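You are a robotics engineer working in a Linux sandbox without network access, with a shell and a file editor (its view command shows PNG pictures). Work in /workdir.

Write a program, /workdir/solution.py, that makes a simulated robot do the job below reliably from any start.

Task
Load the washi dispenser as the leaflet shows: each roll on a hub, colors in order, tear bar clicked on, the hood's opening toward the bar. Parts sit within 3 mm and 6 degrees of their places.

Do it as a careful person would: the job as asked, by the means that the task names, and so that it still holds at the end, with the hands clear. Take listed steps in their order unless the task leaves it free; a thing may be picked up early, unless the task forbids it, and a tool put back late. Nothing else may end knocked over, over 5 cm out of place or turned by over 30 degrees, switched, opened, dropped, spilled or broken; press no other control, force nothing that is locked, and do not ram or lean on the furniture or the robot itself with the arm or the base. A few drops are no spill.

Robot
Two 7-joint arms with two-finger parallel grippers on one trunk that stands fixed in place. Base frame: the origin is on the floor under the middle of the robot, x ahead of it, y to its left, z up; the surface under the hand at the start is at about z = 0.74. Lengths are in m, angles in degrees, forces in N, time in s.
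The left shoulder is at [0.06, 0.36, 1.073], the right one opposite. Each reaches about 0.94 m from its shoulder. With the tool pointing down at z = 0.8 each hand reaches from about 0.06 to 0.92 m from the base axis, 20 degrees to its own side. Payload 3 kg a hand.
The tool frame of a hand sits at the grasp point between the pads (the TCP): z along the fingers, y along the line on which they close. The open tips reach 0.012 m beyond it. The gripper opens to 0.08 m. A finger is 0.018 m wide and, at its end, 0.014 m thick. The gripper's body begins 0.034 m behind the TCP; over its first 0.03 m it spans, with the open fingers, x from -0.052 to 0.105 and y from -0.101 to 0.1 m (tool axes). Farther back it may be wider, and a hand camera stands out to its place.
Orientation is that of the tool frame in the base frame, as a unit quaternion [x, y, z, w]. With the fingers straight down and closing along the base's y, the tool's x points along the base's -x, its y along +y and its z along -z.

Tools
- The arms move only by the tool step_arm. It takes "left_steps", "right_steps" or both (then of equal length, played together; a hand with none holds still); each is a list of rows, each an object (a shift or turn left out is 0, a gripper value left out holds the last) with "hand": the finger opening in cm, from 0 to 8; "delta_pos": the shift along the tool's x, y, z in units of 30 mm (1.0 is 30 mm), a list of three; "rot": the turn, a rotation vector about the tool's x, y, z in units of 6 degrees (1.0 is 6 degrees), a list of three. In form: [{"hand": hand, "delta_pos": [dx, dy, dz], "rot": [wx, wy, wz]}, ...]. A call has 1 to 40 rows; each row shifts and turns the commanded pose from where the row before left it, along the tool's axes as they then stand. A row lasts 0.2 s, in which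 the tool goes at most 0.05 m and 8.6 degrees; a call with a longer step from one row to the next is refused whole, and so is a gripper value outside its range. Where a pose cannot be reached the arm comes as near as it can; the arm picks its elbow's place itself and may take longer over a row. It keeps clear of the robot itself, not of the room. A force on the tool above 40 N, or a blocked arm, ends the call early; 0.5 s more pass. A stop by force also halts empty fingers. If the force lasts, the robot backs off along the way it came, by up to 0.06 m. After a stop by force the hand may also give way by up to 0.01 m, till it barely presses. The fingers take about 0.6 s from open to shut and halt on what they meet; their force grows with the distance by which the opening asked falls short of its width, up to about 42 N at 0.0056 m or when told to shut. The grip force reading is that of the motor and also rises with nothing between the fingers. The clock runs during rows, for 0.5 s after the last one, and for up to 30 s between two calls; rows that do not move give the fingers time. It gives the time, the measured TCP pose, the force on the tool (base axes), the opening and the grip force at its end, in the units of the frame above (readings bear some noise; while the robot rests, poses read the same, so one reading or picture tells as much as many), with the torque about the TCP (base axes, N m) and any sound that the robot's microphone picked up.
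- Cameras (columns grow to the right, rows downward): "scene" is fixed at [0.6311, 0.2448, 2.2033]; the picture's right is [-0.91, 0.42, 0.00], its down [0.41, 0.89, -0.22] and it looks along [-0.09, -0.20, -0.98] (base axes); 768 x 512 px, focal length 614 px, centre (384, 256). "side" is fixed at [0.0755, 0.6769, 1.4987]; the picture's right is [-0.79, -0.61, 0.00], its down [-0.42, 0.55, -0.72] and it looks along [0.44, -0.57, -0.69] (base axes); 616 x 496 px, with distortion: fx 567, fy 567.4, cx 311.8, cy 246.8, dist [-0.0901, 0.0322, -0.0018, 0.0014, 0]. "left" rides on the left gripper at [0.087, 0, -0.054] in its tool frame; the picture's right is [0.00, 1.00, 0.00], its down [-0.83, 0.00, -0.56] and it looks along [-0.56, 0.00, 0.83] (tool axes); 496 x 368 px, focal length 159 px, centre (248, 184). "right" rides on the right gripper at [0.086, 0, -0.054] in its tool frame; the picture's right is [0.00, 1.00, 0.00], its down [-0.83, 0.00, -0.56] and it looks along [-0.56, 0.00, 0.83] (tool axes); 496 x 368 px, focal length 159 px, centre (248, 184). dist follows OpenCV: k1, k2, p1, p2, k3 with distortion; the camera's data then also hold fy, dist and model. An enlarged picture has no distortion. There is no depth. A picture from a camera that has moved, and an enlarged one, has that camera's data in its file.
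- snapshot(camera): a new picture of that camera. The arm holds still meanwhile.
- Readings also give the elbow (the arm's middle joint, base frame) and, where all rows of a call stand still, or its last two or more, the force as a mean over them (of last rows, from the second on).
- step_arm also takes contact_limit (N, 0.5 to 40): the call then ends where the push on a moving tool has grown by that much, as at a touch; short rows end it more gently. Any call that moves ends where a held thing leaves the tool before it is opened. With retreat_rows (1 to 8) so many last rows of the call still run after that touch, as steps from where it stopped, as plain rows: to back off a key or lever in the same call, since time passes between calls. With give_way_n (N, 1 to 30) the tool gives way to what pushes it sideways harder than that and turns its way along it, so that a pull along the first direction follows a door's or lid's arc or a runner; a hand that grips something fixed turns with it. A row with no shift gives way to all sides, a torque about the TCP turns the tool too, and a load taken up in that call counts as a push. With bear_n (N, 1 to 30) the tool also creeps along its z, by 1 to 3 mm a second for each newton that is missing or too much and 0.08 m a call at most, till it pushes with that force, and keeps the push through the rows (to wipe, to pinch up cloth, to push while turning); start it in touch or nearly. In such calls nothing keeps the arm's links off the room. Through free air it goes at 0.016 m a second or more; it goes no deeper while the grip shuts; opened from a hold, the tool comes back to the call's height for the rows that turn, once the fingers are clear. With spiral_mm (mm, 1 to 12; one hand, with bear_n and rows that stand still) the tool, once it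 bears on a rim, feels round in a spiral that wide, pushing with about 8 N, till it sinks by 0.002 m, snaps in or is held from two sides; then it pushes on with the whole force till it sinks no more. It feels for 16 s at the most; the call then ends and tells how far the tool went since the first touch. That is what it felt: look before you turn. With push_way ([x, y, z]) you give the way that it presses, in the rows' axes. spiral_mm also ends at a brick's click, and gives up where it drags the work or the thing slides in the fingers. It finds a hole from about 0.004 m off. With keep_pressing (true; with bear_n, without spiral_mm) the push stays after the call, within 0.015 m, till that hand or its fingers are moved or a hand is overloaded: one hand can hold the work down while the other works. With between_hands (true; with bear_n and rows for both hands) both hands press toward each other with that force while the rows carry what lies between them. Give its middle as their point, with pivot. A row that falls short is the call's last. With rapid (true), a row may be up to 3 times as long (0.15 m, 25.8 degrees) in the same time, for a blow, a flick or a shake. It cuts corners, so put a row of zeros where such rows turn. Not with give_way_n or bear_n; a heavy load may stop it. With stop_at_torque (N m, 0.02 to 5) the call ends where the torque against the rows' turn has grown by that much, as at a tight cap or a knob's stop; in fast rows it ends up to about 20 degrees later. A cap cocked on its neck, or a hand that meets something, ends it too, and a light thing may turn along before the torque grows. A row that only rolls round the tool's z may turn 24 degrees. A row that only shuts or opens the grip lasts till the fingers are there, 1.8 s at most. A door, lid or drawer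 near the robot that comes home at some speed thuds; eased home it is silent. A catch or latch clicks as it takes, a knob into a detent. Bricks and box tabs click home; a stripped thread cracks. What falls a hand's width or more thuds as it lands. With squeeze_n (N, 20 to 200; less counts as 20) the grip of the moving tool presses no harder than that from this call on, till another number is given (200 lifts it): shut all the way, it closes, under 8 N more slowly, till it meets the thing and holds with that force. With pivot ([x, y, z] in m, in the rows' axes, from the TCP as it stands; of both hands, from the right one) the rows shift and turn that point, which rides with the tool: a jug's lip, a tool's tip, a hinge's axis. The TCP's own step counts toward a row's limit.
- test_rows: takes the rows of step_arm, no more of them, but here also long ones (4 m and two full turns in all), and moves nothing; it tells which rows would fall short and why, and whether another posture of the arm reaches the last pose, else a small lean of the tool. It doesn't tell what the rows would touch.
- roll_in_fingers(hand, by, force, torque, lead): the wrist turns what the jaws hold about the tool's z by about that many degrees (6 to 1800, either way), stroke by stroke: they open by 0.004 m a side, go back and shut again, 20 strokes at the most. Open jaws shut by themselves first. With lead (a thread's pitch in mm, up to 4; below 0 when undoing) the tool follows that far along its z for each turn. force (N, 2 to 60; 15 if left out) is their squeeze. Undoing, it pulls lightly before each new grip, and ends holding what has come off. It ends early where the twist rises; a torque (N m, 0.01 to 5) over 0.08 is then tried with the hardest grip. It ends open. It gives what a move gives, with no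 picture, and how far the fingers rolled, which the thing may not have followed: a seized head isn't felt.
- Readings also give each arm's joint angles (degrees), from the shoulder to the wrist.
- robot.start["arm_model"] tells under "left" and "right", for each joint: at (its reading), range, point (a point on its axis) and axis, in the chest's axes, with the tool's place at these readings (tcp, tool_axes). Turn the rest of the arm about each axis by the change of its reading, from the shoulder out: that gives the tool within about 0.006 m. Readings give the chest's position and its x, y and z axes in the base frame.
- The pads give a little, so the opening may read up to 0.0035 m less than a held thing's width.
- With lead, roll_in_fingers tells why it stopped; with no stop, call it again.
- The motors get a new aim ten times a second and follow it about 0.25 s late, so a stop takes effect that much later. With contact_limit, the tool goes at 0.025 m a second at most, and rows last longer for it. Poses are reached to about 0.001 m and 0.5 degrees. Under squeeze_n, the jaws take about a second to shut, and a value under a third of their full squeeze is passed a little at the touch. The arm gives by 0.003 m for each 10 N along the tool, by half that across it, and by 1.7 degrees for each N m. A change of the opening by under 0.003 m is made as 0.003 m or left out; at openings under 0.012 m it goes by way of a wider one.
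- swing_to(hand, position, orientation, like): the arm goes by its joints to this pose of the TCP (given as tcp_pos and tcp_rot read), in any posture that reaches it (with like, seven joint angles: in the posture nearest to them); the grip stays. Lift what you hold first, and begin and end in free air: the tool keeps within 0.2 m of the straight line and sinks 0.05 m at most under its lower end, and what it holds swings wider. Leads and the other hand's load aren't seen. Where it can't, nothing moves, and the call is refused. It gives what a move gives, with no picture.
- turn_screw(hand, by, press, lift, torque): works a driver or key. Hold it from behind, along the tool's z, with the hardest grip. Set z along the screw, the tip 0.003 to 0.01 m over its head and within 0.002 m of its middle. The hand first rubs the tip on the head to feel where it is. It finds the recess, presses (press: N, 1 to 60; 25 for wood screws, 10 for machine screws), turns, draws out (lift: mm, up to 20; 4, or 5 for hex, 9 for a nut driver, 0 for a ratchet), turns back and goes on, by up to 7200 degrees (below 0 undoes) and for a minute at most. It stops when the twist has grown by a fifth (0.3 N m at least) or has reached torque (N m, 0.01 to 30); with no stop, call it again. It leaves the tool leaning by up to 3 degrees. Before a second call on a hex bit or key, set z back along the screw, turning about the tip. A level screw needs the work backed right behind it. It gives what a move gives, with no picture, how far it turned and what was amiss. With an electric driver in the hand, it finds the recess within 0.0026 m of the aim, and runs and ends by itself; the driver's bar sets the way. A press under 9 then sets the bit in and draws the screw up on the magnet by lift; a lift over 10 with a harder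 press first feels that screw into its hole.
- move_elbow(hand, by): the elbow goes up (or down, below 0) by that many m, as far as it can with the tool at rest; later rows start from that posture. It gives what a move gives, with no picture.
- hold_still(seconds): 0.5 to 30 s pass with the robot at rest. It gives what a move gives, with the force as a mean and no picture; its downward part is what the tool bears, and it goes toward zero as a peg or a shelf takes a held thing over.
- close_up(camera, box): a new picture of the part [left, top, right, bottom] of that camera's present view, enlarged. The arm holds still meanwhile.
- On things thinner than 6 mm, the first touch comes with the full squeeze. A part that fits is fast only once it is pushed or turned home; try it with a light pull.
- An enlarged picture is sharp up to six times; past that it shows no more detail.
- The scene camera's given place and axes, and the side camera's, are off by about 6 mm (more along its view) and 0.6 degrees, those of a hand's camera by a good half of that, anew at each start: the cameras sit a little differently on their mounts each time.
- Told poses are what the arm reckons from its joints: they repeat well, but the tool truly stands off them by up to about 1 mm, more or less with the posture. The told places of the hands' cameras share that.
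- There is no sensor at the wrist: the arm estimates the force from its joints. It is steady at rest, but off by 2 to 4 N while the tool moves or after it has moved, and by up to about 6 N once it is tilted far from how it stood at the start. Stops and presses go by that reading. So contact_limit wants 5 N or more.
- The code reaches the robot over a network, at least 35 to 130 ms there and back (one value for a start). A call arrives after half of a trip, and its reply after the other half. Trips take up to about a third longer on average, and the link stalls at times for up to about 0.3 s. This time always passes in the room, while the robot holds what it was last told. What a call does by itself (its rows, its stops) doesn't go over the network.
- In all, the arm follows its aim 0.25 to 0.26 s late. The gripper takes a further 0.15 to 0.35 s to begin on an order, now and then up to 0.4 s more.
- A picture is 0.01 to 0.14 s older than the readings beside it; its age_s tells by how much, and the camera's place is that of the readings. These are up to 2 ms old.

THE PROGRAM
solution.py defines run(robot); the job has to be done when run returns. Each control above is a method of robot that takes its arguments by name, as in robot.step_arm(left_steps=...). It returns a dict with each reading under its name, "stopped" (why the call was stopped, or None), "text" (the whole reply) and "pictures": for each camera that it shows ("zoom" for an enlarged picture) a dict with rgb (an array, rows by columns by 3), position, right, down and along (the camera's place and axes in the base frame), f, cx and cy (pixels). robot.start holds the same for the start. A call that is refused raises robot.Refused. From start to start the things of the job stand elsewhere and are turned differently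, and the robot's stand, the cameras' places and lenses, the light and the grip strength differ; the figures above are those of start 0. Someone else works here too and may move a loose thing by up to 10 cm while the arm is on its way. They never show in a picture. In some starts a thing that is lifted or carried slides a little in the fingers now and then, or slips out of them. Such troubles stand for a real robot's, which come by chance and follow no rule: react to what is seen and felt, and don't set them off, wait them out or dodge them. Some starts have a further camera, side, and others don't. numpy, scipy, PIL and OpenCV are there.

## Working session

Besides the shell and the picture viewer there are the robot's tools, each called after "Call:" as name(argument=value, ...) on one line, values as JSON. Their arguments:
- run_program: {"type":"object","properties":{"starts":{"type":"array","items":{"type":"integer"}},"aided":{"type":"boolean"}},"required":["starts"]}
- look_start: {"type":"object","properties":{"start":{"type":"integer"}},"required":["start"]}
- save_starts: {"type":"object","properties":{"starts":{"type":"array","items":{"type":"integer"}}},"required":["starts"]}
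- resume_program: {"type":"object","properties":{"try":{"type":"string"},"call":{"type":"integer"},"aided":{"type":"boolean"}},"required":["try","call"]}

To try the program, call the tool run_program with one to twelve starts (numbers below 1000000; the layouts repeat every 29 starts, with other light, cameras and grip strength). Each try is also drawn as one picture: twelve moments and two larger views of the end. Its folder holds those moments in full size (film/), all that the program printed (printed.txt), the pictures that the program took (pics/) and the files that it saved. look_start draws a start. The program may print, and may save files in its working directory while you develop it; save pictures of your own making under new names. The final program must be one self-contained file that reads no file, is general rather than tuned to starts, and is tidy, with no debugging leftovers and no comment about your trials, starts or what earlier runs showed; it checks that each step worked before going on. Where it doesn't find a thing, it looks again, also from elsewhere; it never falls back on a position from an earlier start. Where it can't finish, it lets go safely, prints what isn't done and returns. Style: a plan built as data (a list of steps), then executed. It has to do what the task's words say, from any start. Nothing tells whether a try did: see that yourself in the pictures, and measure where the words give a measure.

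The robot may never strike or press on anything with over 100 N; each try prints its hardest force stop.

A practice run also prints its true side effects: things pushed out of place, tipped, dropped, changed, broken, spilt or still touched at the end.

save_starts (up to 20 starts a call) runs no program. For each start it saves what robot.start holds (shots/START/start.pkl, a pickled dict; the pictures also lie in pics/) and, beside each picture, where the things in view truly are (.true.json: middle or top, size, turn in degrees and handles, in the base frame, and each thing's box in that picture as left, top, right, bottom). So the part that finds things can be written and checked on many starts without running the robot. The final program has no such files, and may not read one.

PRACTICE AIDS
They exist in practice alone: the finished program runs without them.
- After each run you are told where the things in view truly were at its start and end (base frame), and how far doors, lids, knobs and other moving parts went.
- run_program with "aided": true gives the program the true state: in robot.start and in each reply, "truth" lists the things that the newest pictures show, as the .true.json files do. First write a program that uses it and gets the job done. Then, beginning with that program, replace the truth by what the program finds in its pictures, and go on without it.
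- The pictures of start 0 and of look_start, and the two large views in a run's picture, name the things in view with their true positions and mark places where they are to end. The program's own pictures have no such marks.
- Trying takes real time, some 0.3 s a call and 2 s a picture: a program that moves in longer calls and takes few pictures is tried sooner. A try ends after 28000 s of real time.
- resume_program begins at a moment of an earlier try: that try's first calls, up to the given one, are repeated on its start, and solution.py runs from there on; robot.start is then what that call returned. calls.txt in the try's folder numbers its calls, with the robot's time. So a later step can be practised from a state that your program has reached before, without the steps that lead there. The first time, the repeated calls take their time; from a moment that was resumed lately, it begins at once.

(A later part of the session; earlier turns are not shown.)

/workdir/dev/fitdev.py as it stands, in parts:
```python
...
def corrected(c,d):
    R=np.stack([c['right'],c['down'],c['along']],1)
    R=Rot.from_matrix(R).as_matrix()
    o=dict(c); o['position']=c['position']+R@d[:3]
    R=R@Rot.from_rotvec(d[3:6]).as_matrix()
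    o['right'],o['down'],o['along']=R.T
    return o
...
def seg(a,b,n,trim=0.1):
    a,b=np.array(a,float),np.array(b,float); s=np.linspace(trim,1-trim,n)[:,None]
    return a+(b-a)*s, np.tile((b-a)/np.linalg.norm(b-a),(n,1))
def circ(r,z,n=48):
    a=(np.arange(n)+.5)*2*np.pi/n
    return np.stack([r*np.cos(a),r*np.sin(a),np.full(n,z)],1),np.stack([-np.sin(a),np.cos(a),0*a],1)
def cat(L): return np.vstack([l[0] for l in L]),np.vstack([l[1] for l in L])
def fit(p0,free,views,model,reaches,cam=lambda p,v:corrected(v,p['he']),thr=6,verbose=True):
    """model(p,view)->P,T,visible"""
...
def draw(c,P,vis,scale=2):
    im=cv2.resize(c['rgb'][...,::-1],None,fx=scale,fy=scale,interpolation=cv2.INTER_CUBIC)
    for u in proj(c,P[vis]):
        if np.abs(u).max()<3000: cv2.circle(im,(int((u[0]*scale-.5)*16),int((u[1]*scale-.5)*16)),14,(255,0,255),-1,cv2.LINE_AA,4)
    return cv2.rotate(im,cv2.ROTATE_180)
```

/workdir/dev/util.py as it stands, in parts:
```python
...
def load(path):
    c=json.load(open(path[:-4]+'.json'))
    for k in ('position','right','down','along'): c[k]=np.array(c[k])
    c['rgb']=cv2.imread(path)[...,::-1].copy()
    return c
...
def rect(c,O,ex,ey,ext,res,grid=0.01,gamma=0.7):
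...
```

View /tmp/a.png

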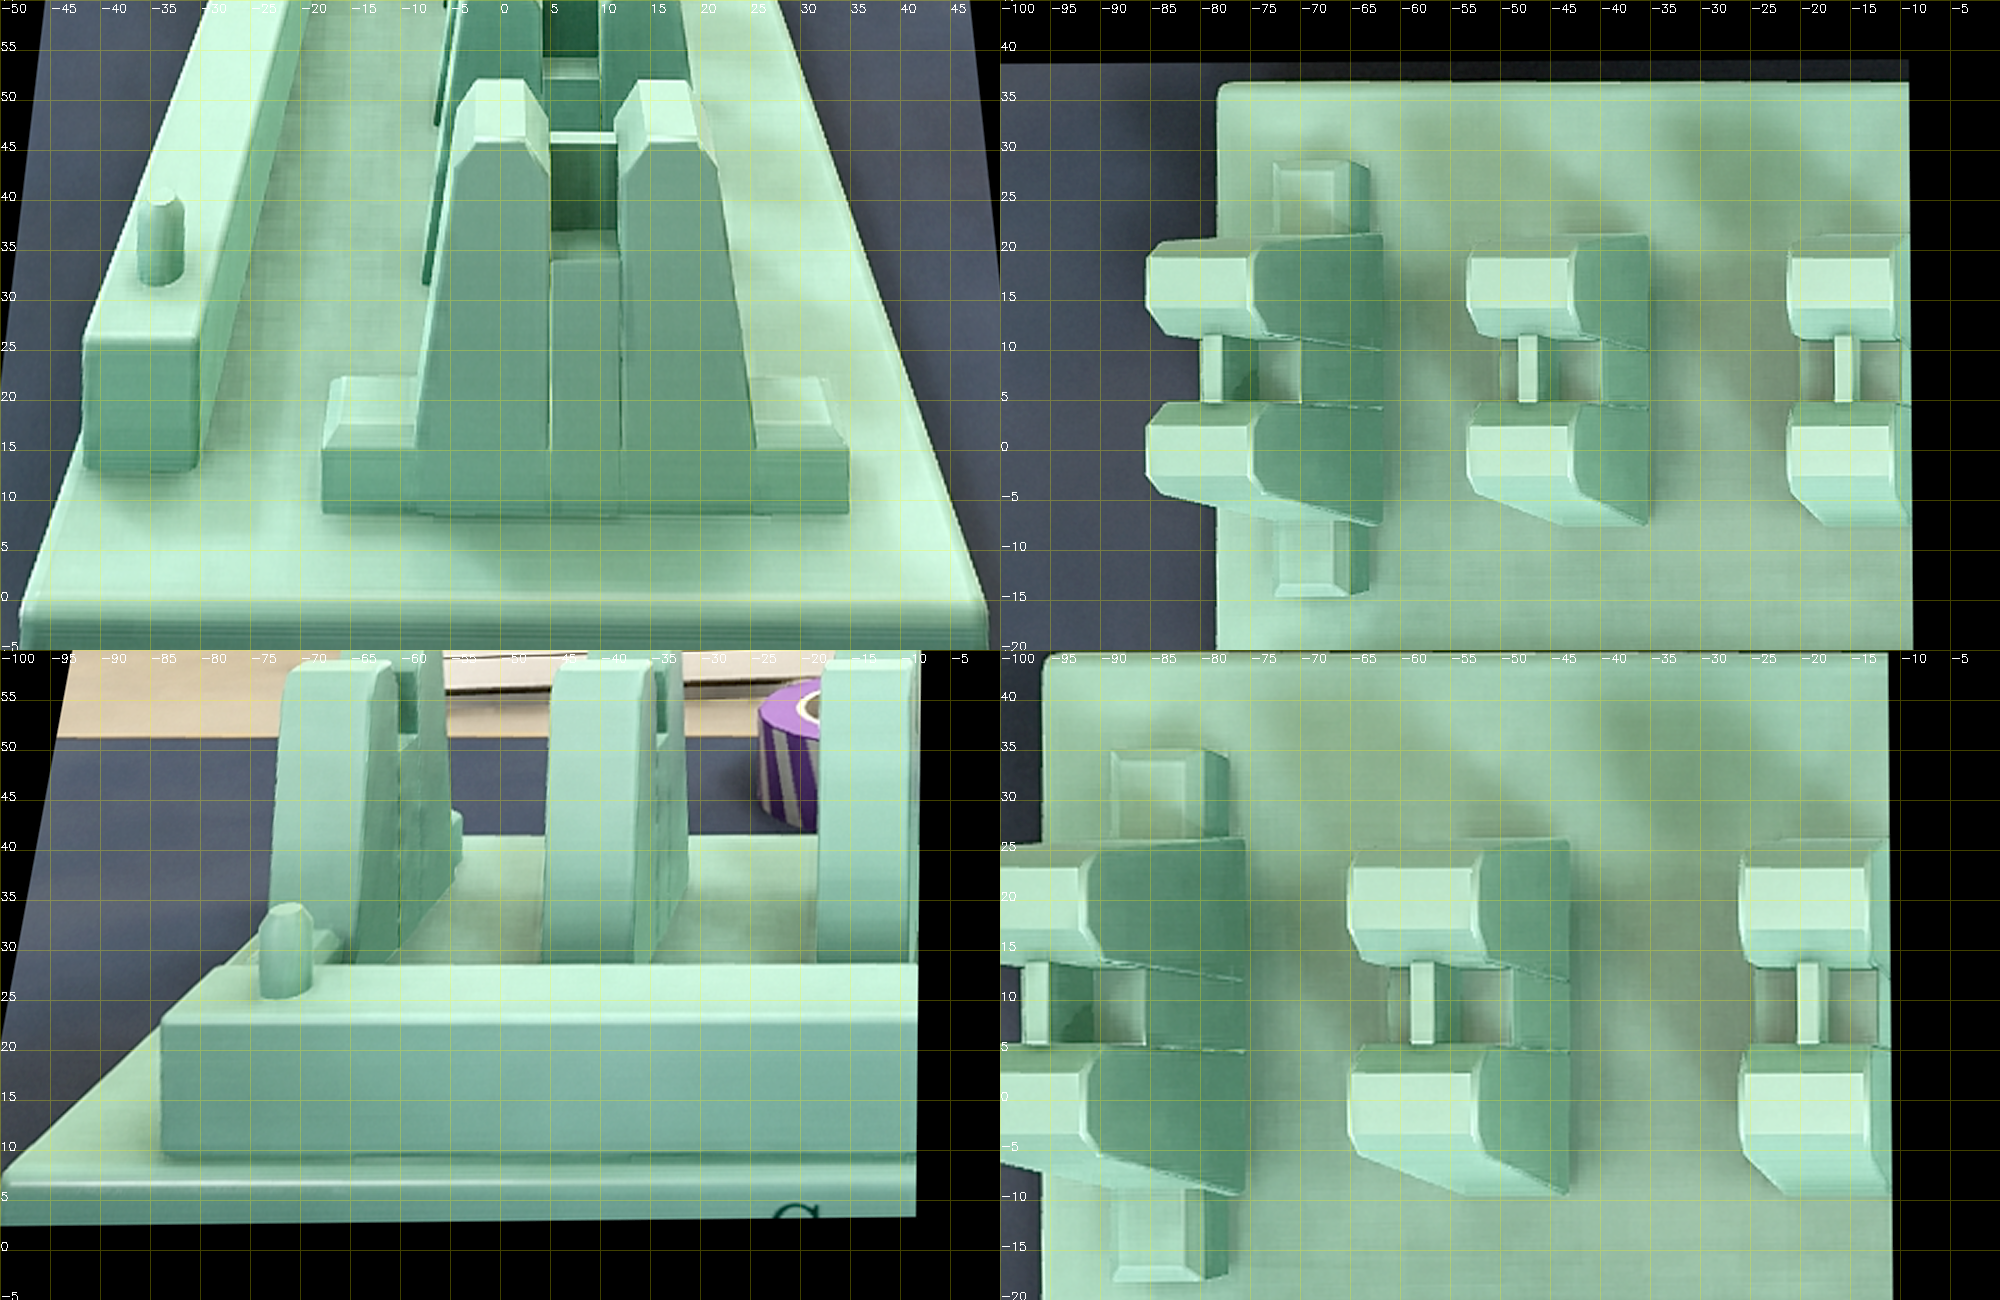

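```bash
cd /workdir; cat >> dev/fitdev.py <<'E'
def prism(poly,axis,lo,hi):
    """poly in the two other axes (cyclic order); returns vertices (2n,3), edges"""
    poly=np.array(poly,float); n=len(poly); V=np.zeros((2*n,3)); o=[a for a in range(3) if a!=axis]
    V[:n,axis]=lo; V[n:,axis]=hi; V[:n][:,o]=poly; V[n:][:,o]=poly
    E=[(i,(i+1)%n) for i in range(n)]+[(n+i,n+(i+1)%n) for i in range(n)]+[(i,i+n) for i in range(n)]
    return V,E
def box(x0,x1,y0,y1,z0,z1): return prism([(x0,y0),(x1,y0),(x1,y1),(x0,y1)],2,z0,z1)
def hidden(P,eye,solids,shrink=0.15):
    h=np.zeros(len(P),bool)
    for V in solids:
        eq=np.unique(np.round(ConvexHull(V).equations,5),axis=0)
        a=P@eq[:,:3].T+eq[:,3]+shrink; b=(eye-P)@eq[:,:3].T
        with np.errstate(divide='ignore',invalid='ignore'): t=-a/b
        lo=np.where(b<0,t,-np.inf).max(1); hi=np.where(b>0,t,np.inf).min(1)
        h|=(np.maximum(lo,0)<np.minimum(hi,1))
    return h
def edges_of(S,counts=None,step=2.5):
    A=np.vstack([V[[e[0] for e in E]] for V,E in S]); B=np.vstack([V[[e[1] for e in E]] for V,E in S])
    Ln=np.linalg.norm(B-A,axis=1)
    if counts is None: counts=np.where(Ln>2.5,np.maximum(1,(Ln/step).astype(int)),0)
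    idx=np.repeat(np.arange(len(A)),counts); s=np.concatenate([(np.arange(c)+1)/(c+1) for c in counts])
    return A[idx]+(B-A)[idx]*s[:,None],((B-A)/Ln[:,None].clip(1e-9))[idx],counts
E
cat > /tmp/v.py <<'E'
import sys; sys.path.insert(0,'/workdir/dev')
from fitdev import *
log=pickle.load(open('runs/009_start4/log.pkl','rb'))
views=[l[4] for l in log if l[0][-1]=='part'][:20]+[l[4] for l in log if l[0][-1]=='part'][24:]
cache={}
def solids(q):
    g=lambda k:q[k]*1000
    hx,hy,hz=g('plate'); S=[box(-hx,hx,-hy,hy,0,hz)]
    x,y0,y1,z=g('rail'); S.append(box(-x,x,y0,y1,hz,z))
    pitch,th,yc,slot,foot,sh,zs,ti,to,top,floor,dv,dz=g('post')
    for i in range(6):
        xc=(i-2.5)*pitch
        for s in (-1,1):
            S.append(prism([(yc+s*slot,hz),(yc+s*foot,hz),(yc+s*sh,zs),(yc+s*to,top),(yc+s*ti,top),(yc+s*slot,zs)],0,xc-th,xc+th))
        S.append(box(xc-th,xc+th,yc-slot,yc+slot,hz,floor)); S.append(box(xc-dv,xc+dv,yc-slot,yc+slot,floor,dz))
    x0,x1,ly,lz=g('lug')
    for s in (-1,1): S.append(box(s*x0,s*x1,yc-ly,yc+ly,hz,lz))
    return S
def model(p,c,vis):
    key=np.concatenate([p[k] for k in ('plate','rail','post','lug','peg')]).tobytes()
    if cache.get('k')!=key:
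        S=solids(p); P,T,cache['n']=edges_of(S,cache.get('n'),3.5); cache.update(k=key,S=S,P=P,T=T)
    R=Rot.from_euler('z',p['yaw']).as_matrix(); eye=(c['position']-p['b'])@R*1000
    px,py,pr,pz=p['peg']*1000; L=[(cache['P'],cache['T'])]
    for s in (-1,1):
        ctr=np.array([s*px,py,0]); d=eye-ctr; n=np.array([-d[1],d[0],0])/np.hypot(*d[:2])
        for k in (-1,1): L.append(seg(ctr+k*n*pr+[0,0,27.5],ctr+k*n*pr+[0,0,31],6))
        Pc,Tc=circ(1.4,pz,12); L.append((Pc+ctr,Tc))
    P,T=cat(L)
    v=(~hidden(P,eye,[s[0] for s in cache['S']]))&(P[:,2]>1) if vis else None
    return P/1000@R.T+p['b'],T@R.T,v
p=pickle.load(open('/tmp/p.pkl','rb'))
p=dict(he=p['he'],b=[0.5668,-0.0219,0.7493],yaw=p['yaw'],plate=np.array([96.3,44.7,11.7])/1e3,rail=np.array([82,-40,-28.5,25])/1e3,
 post=np.array([32,5.4,8,3.4,18,13,46,5.5,10.7,49,37,0.8,46])/1e3,lug=np.array([79,87,26.5,18.5])/1e3,peg=np.array([75,-34,2.5,34])/1e3)
p=fit(p,['he','b','yaw','plate','rail','post','lug','peg'],views,model,[6,4,3,2.5,2])
for k,v in p.items(): print(k,np.round(np.array(v)*1000,2))
pickle.dump(p,open('/tmp/p2.pkl','wb'))
ims=[]
for v in [views[i] for i in (0,3,5,7,13,17)]:
    c=corrected(v,p['he']); P,T,vis=model(p,c,1); ims.append(draw(c,P,vis,2))
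cv2.imwrite('/tmp/a.png',np.vstack([np.hstack(ims[i:i+2]) for i in range(0,6,2)]))
E
time python3 /tmp/v.py
```

```text
reach 6 n 8999 med 0.6542364850680096
reach 4 n 8745 med 0.5132973876041038
reach 3 n 8617 med 0.48087278043797765
reach 2.5 n 8478 med 0.44663268874196993
reach 2 n 8372 med 0.4187871487652026
he [-1.34  3.02  3.75 -0.98  4.21 -5.  ]
b [566.51 -21.79 749.84]
yaw -1572.34
plate [95.4  44.74 11.27]
rail [ 80.6  -41.7  -28.23  25.09]
post [32.03  5.28  8.57  3.43 17.73 12.96 44.32  5.87 10.85 48.51 36.36  0.95 45.4 ]
lug [78.3  86.35 25.6  18.9 ]
peg [ 75.19 -33.41   2.67  32.96]
real	0m22.310s
user	0m27.971s
sys	0m0.140s
```

View /tmp/a.png

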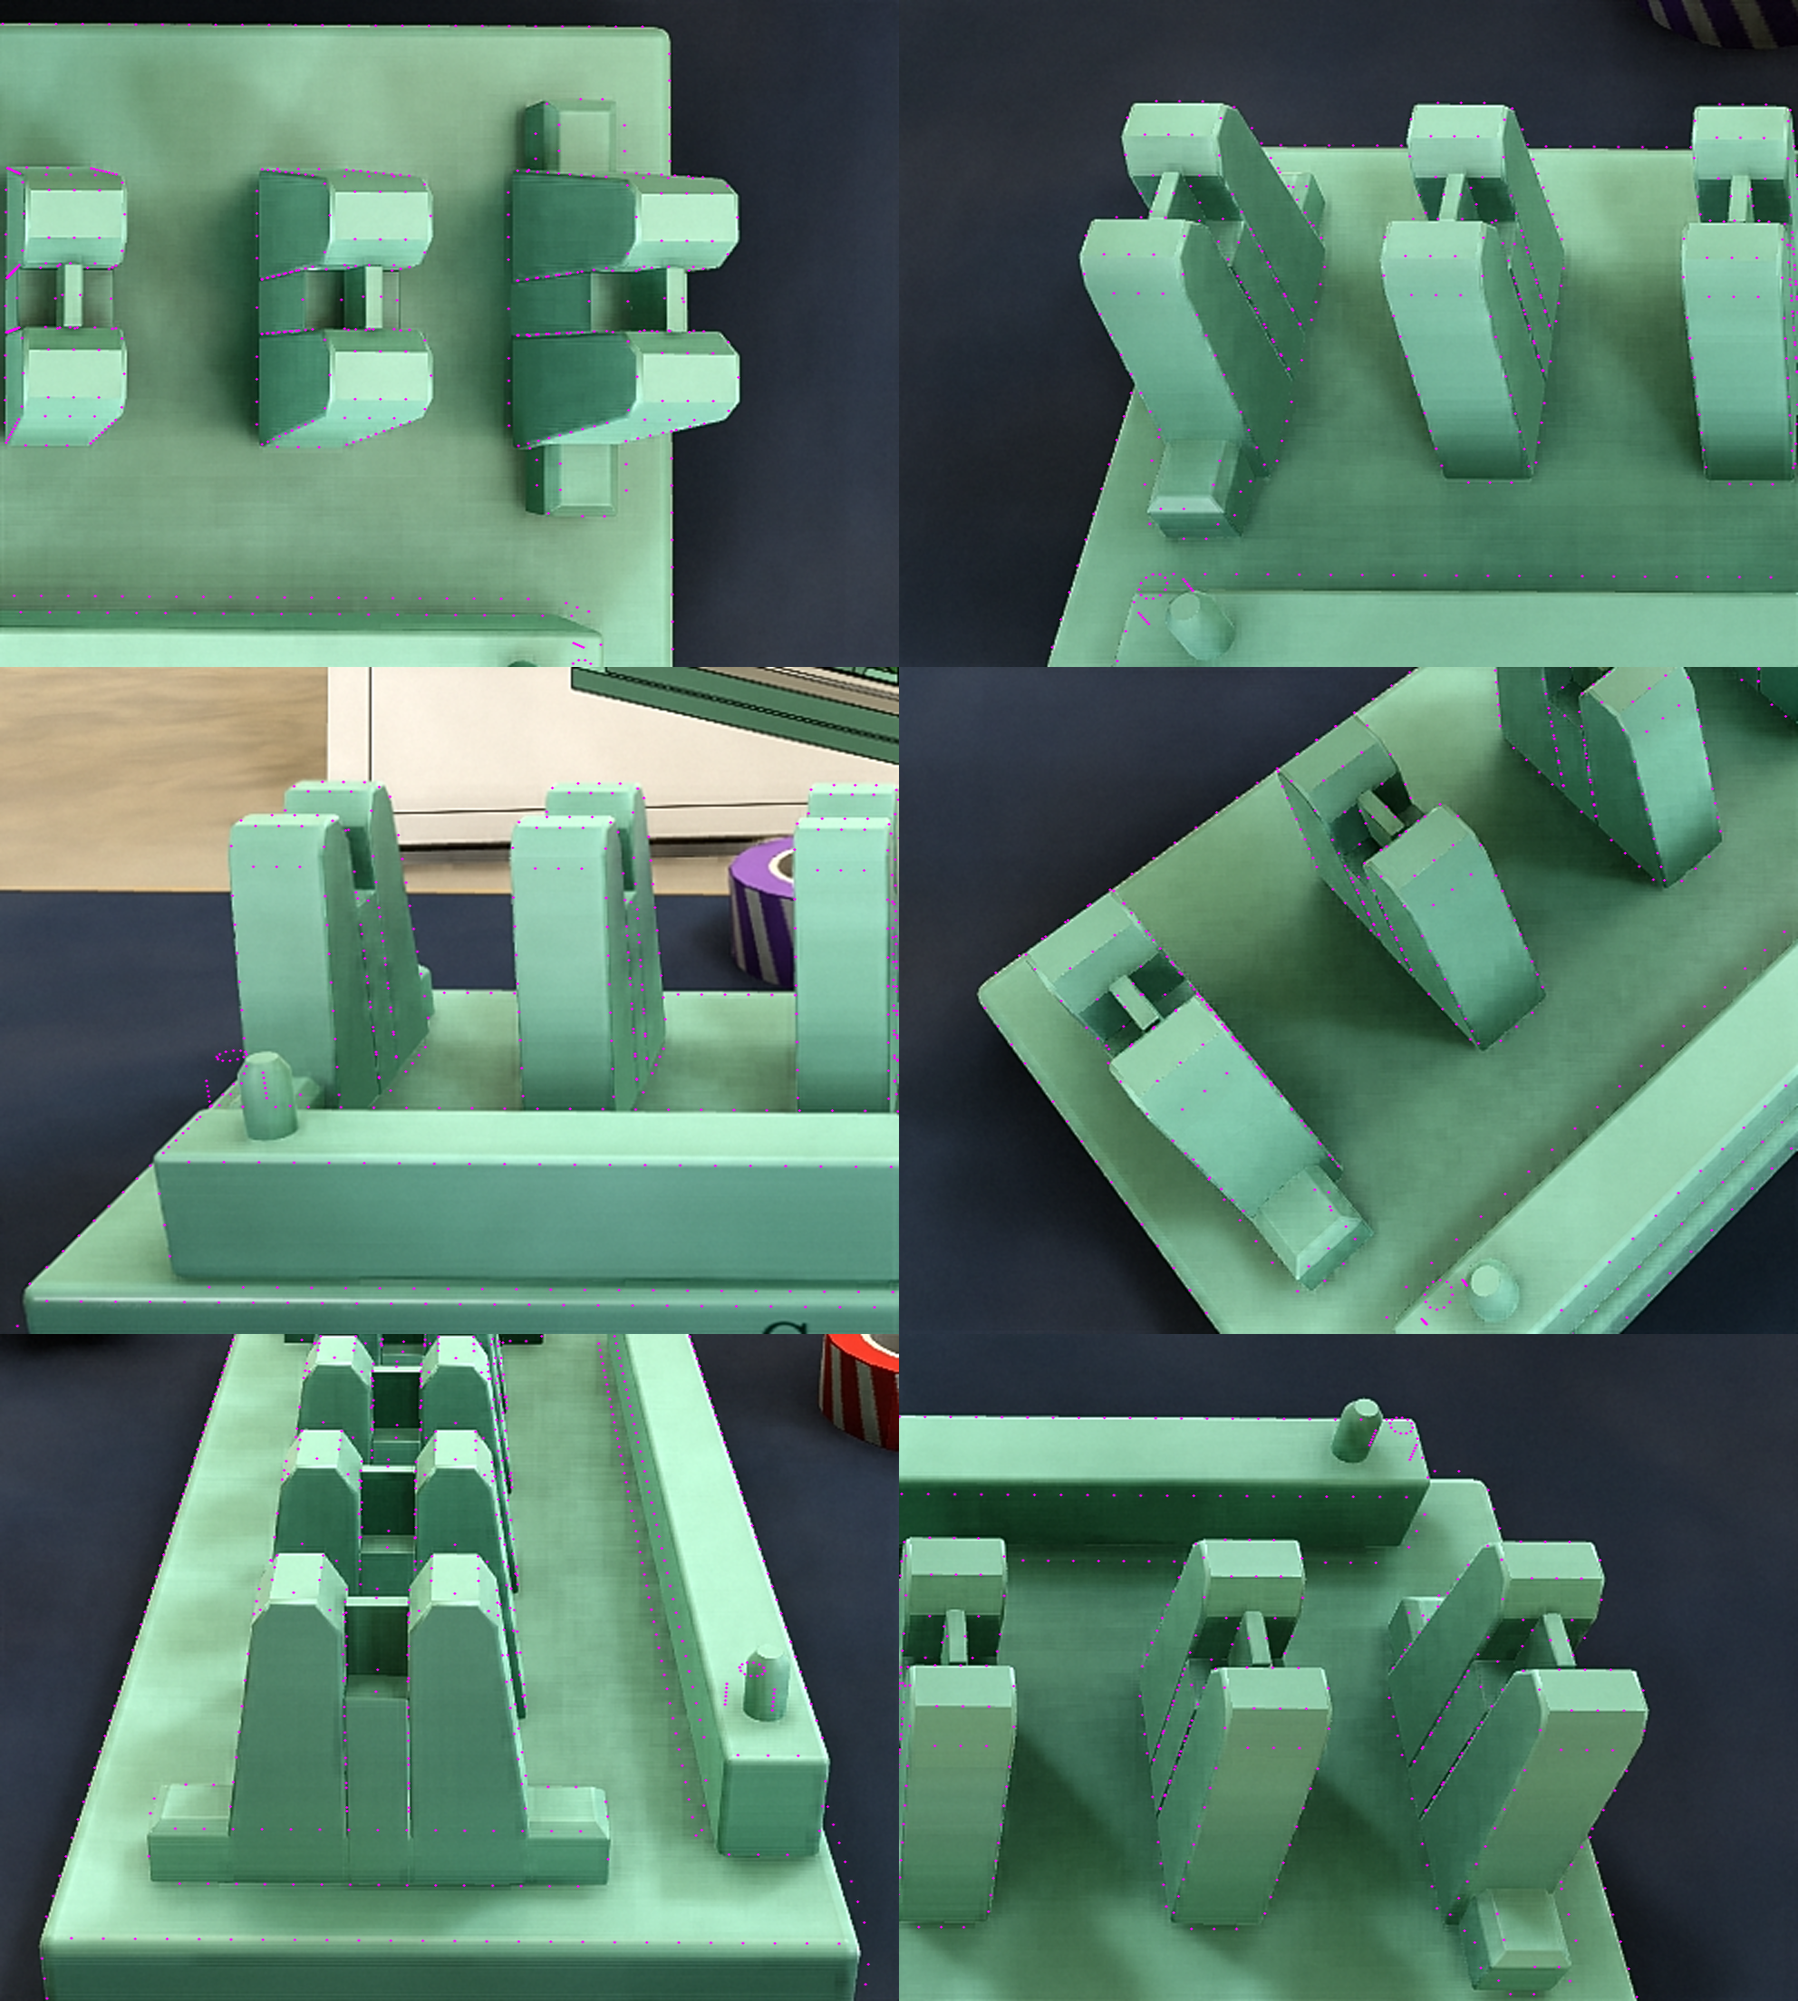

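```bash
cd /workdir; python3 - <<'E'
s=open('/tmp/v.py').read()
s=s.replace("hx,hy,hz=g('plate'); S=[box(-hx,hx,-hy,hy,0,hz)]","hx,hy,hz,hy0=g('plate'); S=[box(-hx,hx,-hy0,hy,0,hz)]")
s=s[:s.index("p=pickle.load(open('/tmp/p.pkl'")]
open('/tmp/basem.py','w').write(s)
E
cat > /tmp/v2.py <<'E'
exec(open('/tmp/basem.py').read())
p=pickle.load(open('/tmp/p2.pkl','rb'))
p.update(plate=np.array([95.4,44.7,11.3,43])/1e3,rail=np.array([80,-42,-31,25])/1e3,peg=np.array([72,-36,2.5,34])/1e3,lug=np.array([78.3,85,25.6,18.9])/1e3)
p=fit(p,['he','b','yaw','plate','rail','post','lug','peg'],views,model,[6,4,3,2])
tags=[l[0] for l in log if l[0][-1]=='part']; tags=tags[:20]+tags[24:]
for it in range(2):
  for i in range(0,len(views),2):
    q=fit(p,['he'],views[i:i+2],model,[3,2,1.5],verbose=False)
    views[i]['he']=views[i+1]['he']=q['he']
    c0=corrected(views[i],p['he']); c1=corrected(views[i],q['he'])
    R0=np.stack([c0[k] for k in ('right','down','along')],1); R1=np.stack([c1[k] for k in ('right','down','along')],1)
    B=p['b']+[0,0,0.04]
    if it: print(tags[i],'base shift',1000*(R0@R1.T@(B-c1['position'])+c0['position']-B),'rot',np.degrees(Rot.from_matrix(R1@R0.T).as_rotvec()))
  p=fit(p,['plate','rail','post','lug','peg'],views,model,[3,2,1.5],cam=lambda p,v:corrected(v,v['he']))
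for k,v in p.items(): print(k,np.round(np.array(v)*1000,2))
pickle.dump(p,open('/tmp/p3.pkl','wb'))
ims=[]
for v in [views[i] for i in (3,5,13,17)]:
    c=corrected(v,v['he']); P,T,vis=model(p,c,1); ims.append(draw(c,P,vis,2))
cv2.imwrite('/tmp/a.png',np.vstack([np.hstack(ims[i:i+2]) for i in range(0,4,2)]))
E
time python3 /tmp/v2.py
```

```text
reach 6 n 9366 med 0.5847947515808213
reach 4 n 9384 med 0.49646044580537135
reach 3 n 9366 med 0.4544345377382927
reach 2 n 9225 med 0.4147388270349541
reach 3 n 9395 med 0.2964380529791802
reach 2 n 9271 med 0.27664402867998156
reach 1.5 n 9140 med 0.26475317251667785
(0, 89, 'part') base shift [ 0.0187 -0.1773 -0.0816] rot [-0.013   0.1312  0.0648]
(0, 56, 'part') base shift [-0.0066  0.043   0.0886] rot [ 0.0714 -0.1473 -0.1512]
(0, 20, 'part') base shift [-0.457  -0.2035  0.3126] rot [-0.0776 -0.0502 -0.1286]
(-45, 56, 'part') base shift [-0.0629 -0.0192  0.0146] rot [-0.0468 -0.0399 -0.0512]
(-90, 56, 'part') base shift [0.1099 0.0718 0.0746] rot [ 0.0552  0.0047 -0.1075]
(-90, 89, 'part') base shift [-0.0218 -0.2189 -0.0453] rot [0.0206 0.086  0.0415]
(-90, 25, 'part') base shift [-0.0301  0.557  -0.1962] rot [-0.0347 -0.009  -0.0235]
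(-135, 56, 'part') base shift [ 0.0584  0.1968 -0.1542] rot [-0.0682  0.0869 -0.0721]
(-180, 56, 'part') base shift [-0.302   0.175  -0.3696] rot [ 0.0512 -0.0108 -0.0111]
(-180, 85, 'part') base shift [ 0.0473 -0.1643 -0.1398] rot [ 0.0488 -0.0288 -0.0309]
(45, 56, 'part') base shift [ 0.1113  0.1696 -0.2627] rot [ 0.107  -0.1458  0.0479]
(85, 56, 'part') base shift [-0.0268 -0.0161 -0.0324] rot [-0.0011 -0.0101  0.0349]
reach 3 n 9408 med 0.29027551124437356
reach 2 n 9283 med 0.2704013702802166
reach 1.5 n 9140 med 0.25615249404858964
he [-1.35  2.94  3.47 -1.48  4.27 -4.53]
b [566.59 -21.79 751.57]
yaw -1572.62
plate [95.47 44.75  9.52 43.91]
rail [ 80.72 -41.78 -30.32  23.74]
post [32.09  5.25  8.49  3.46 17.78 12.97 42.78  5.9  10.9  46.76 34.65  0.95 43.75]
lug [78.37 85.45 25.7  16.99]
peg [ 71.1  -35.98   2.48  31.92]
real	0m35.101s
user	0m42.506s
sys	0m0.140s
```

View /tmp/a.png

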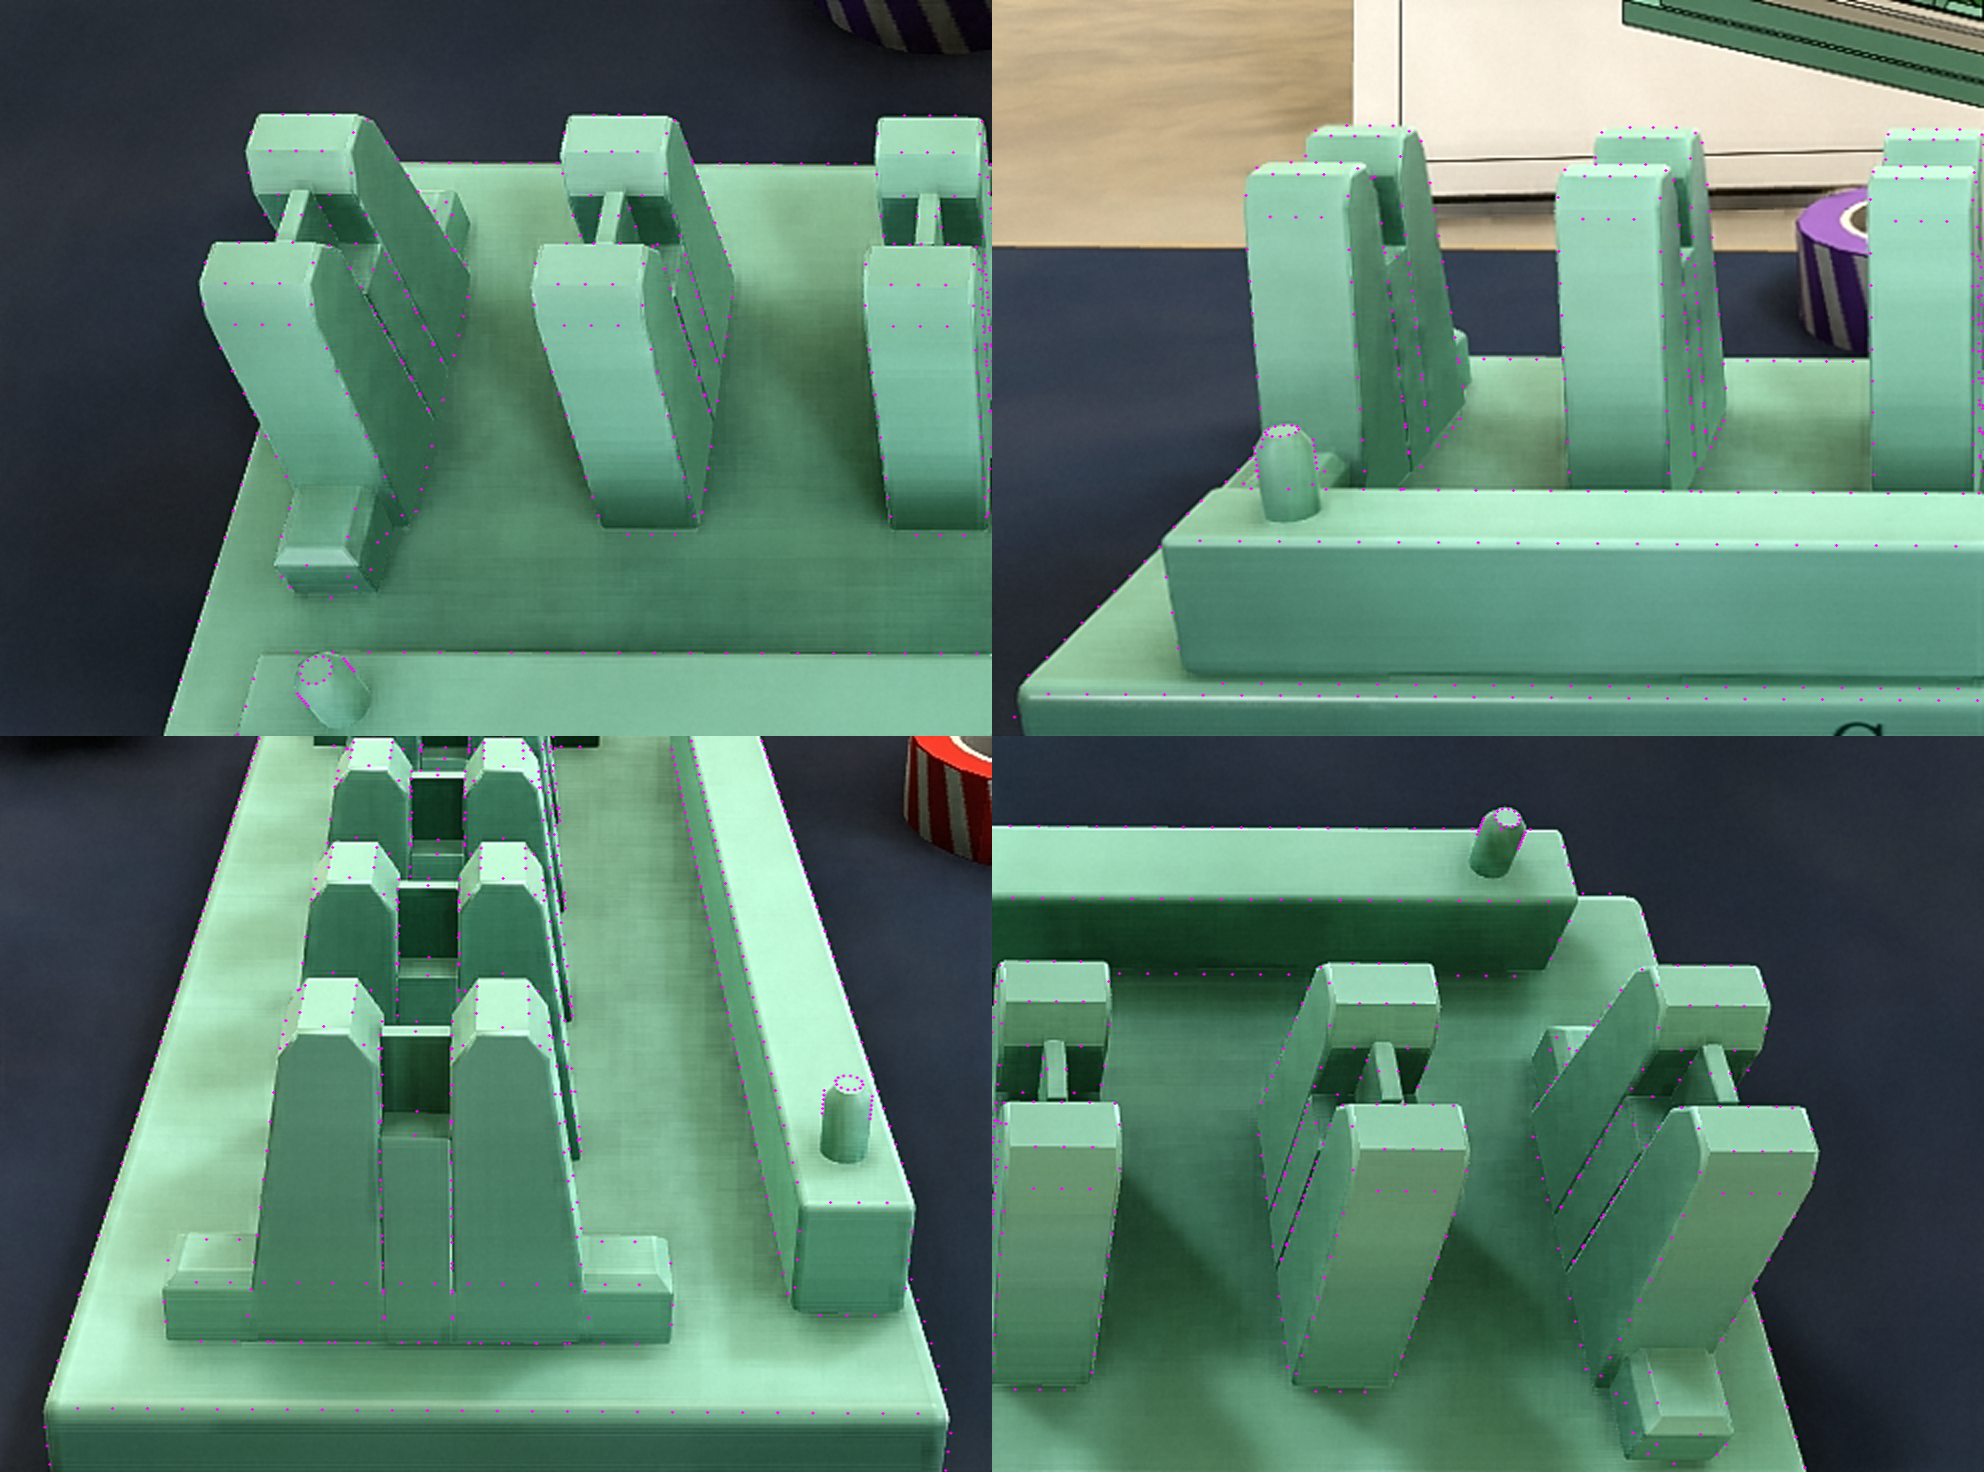

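```bash
cd /workdir; cat > /tmp/f.py <<'E'
import sys; sys.path.insert(0,'/workdir/dev')
from fitdev import *
log=pickle.load(open('runs/009_start4/log.pkl','rb')); p=pickle.load(open('/tmp/p3.pkl','rb'))
# told mount
Ms=[];ts=[]
for tag,tp,tR,w,c in log:
    R=np.stack([c['right'],c['down'],c['along']],1); Ms.append(tR.T@R); ts.append(tR.T@(c['position']-tp))
print(np.mean(Ms,0),np.std(Ms,0),np.mean(ts,0)*1000,np.std(ts,0)*1000)
M=Rot.from_matrix(np.mean(Ms,0)).as_matrix(); t=np.mean(ts,0)
ims=[]
for tag,tp,tR,w,c in log:
    if tag[0]=='fing' and tag[1] in (0.08,0.02):
        c=dict(c); c['position']=t; c['right'],c['down'],c['along']=M.T
        s=1 if c['cx']<248 else -1
        ims.append(rect(corrected(c,p['he']),np.array([0.009,s*w/2,0]),np.array([0,s,0.]),np.array([0,0,-1.]),(-0.01,0.035,-0.02,0.04),0.0001,0.005)[:600,:450])
cv2.imwrite('/tmp/a.png',np.hstack(ims))
E
python3 /tmp/f.py
```

```text
[[-0.0007 -0.8269 -0.5624]
 [ 1.     -0.0008  0.    ]
 [-0.0004 -0.5624  0.8269]] [[0.0019 0.0005 0.0008]
 [0.     0.0013 0.0018]
 [0.0012 0.0008 0.0005]] [ 86.3934  -0.0537 -53.9285] [0.3482 0.3783 0.2706]
```

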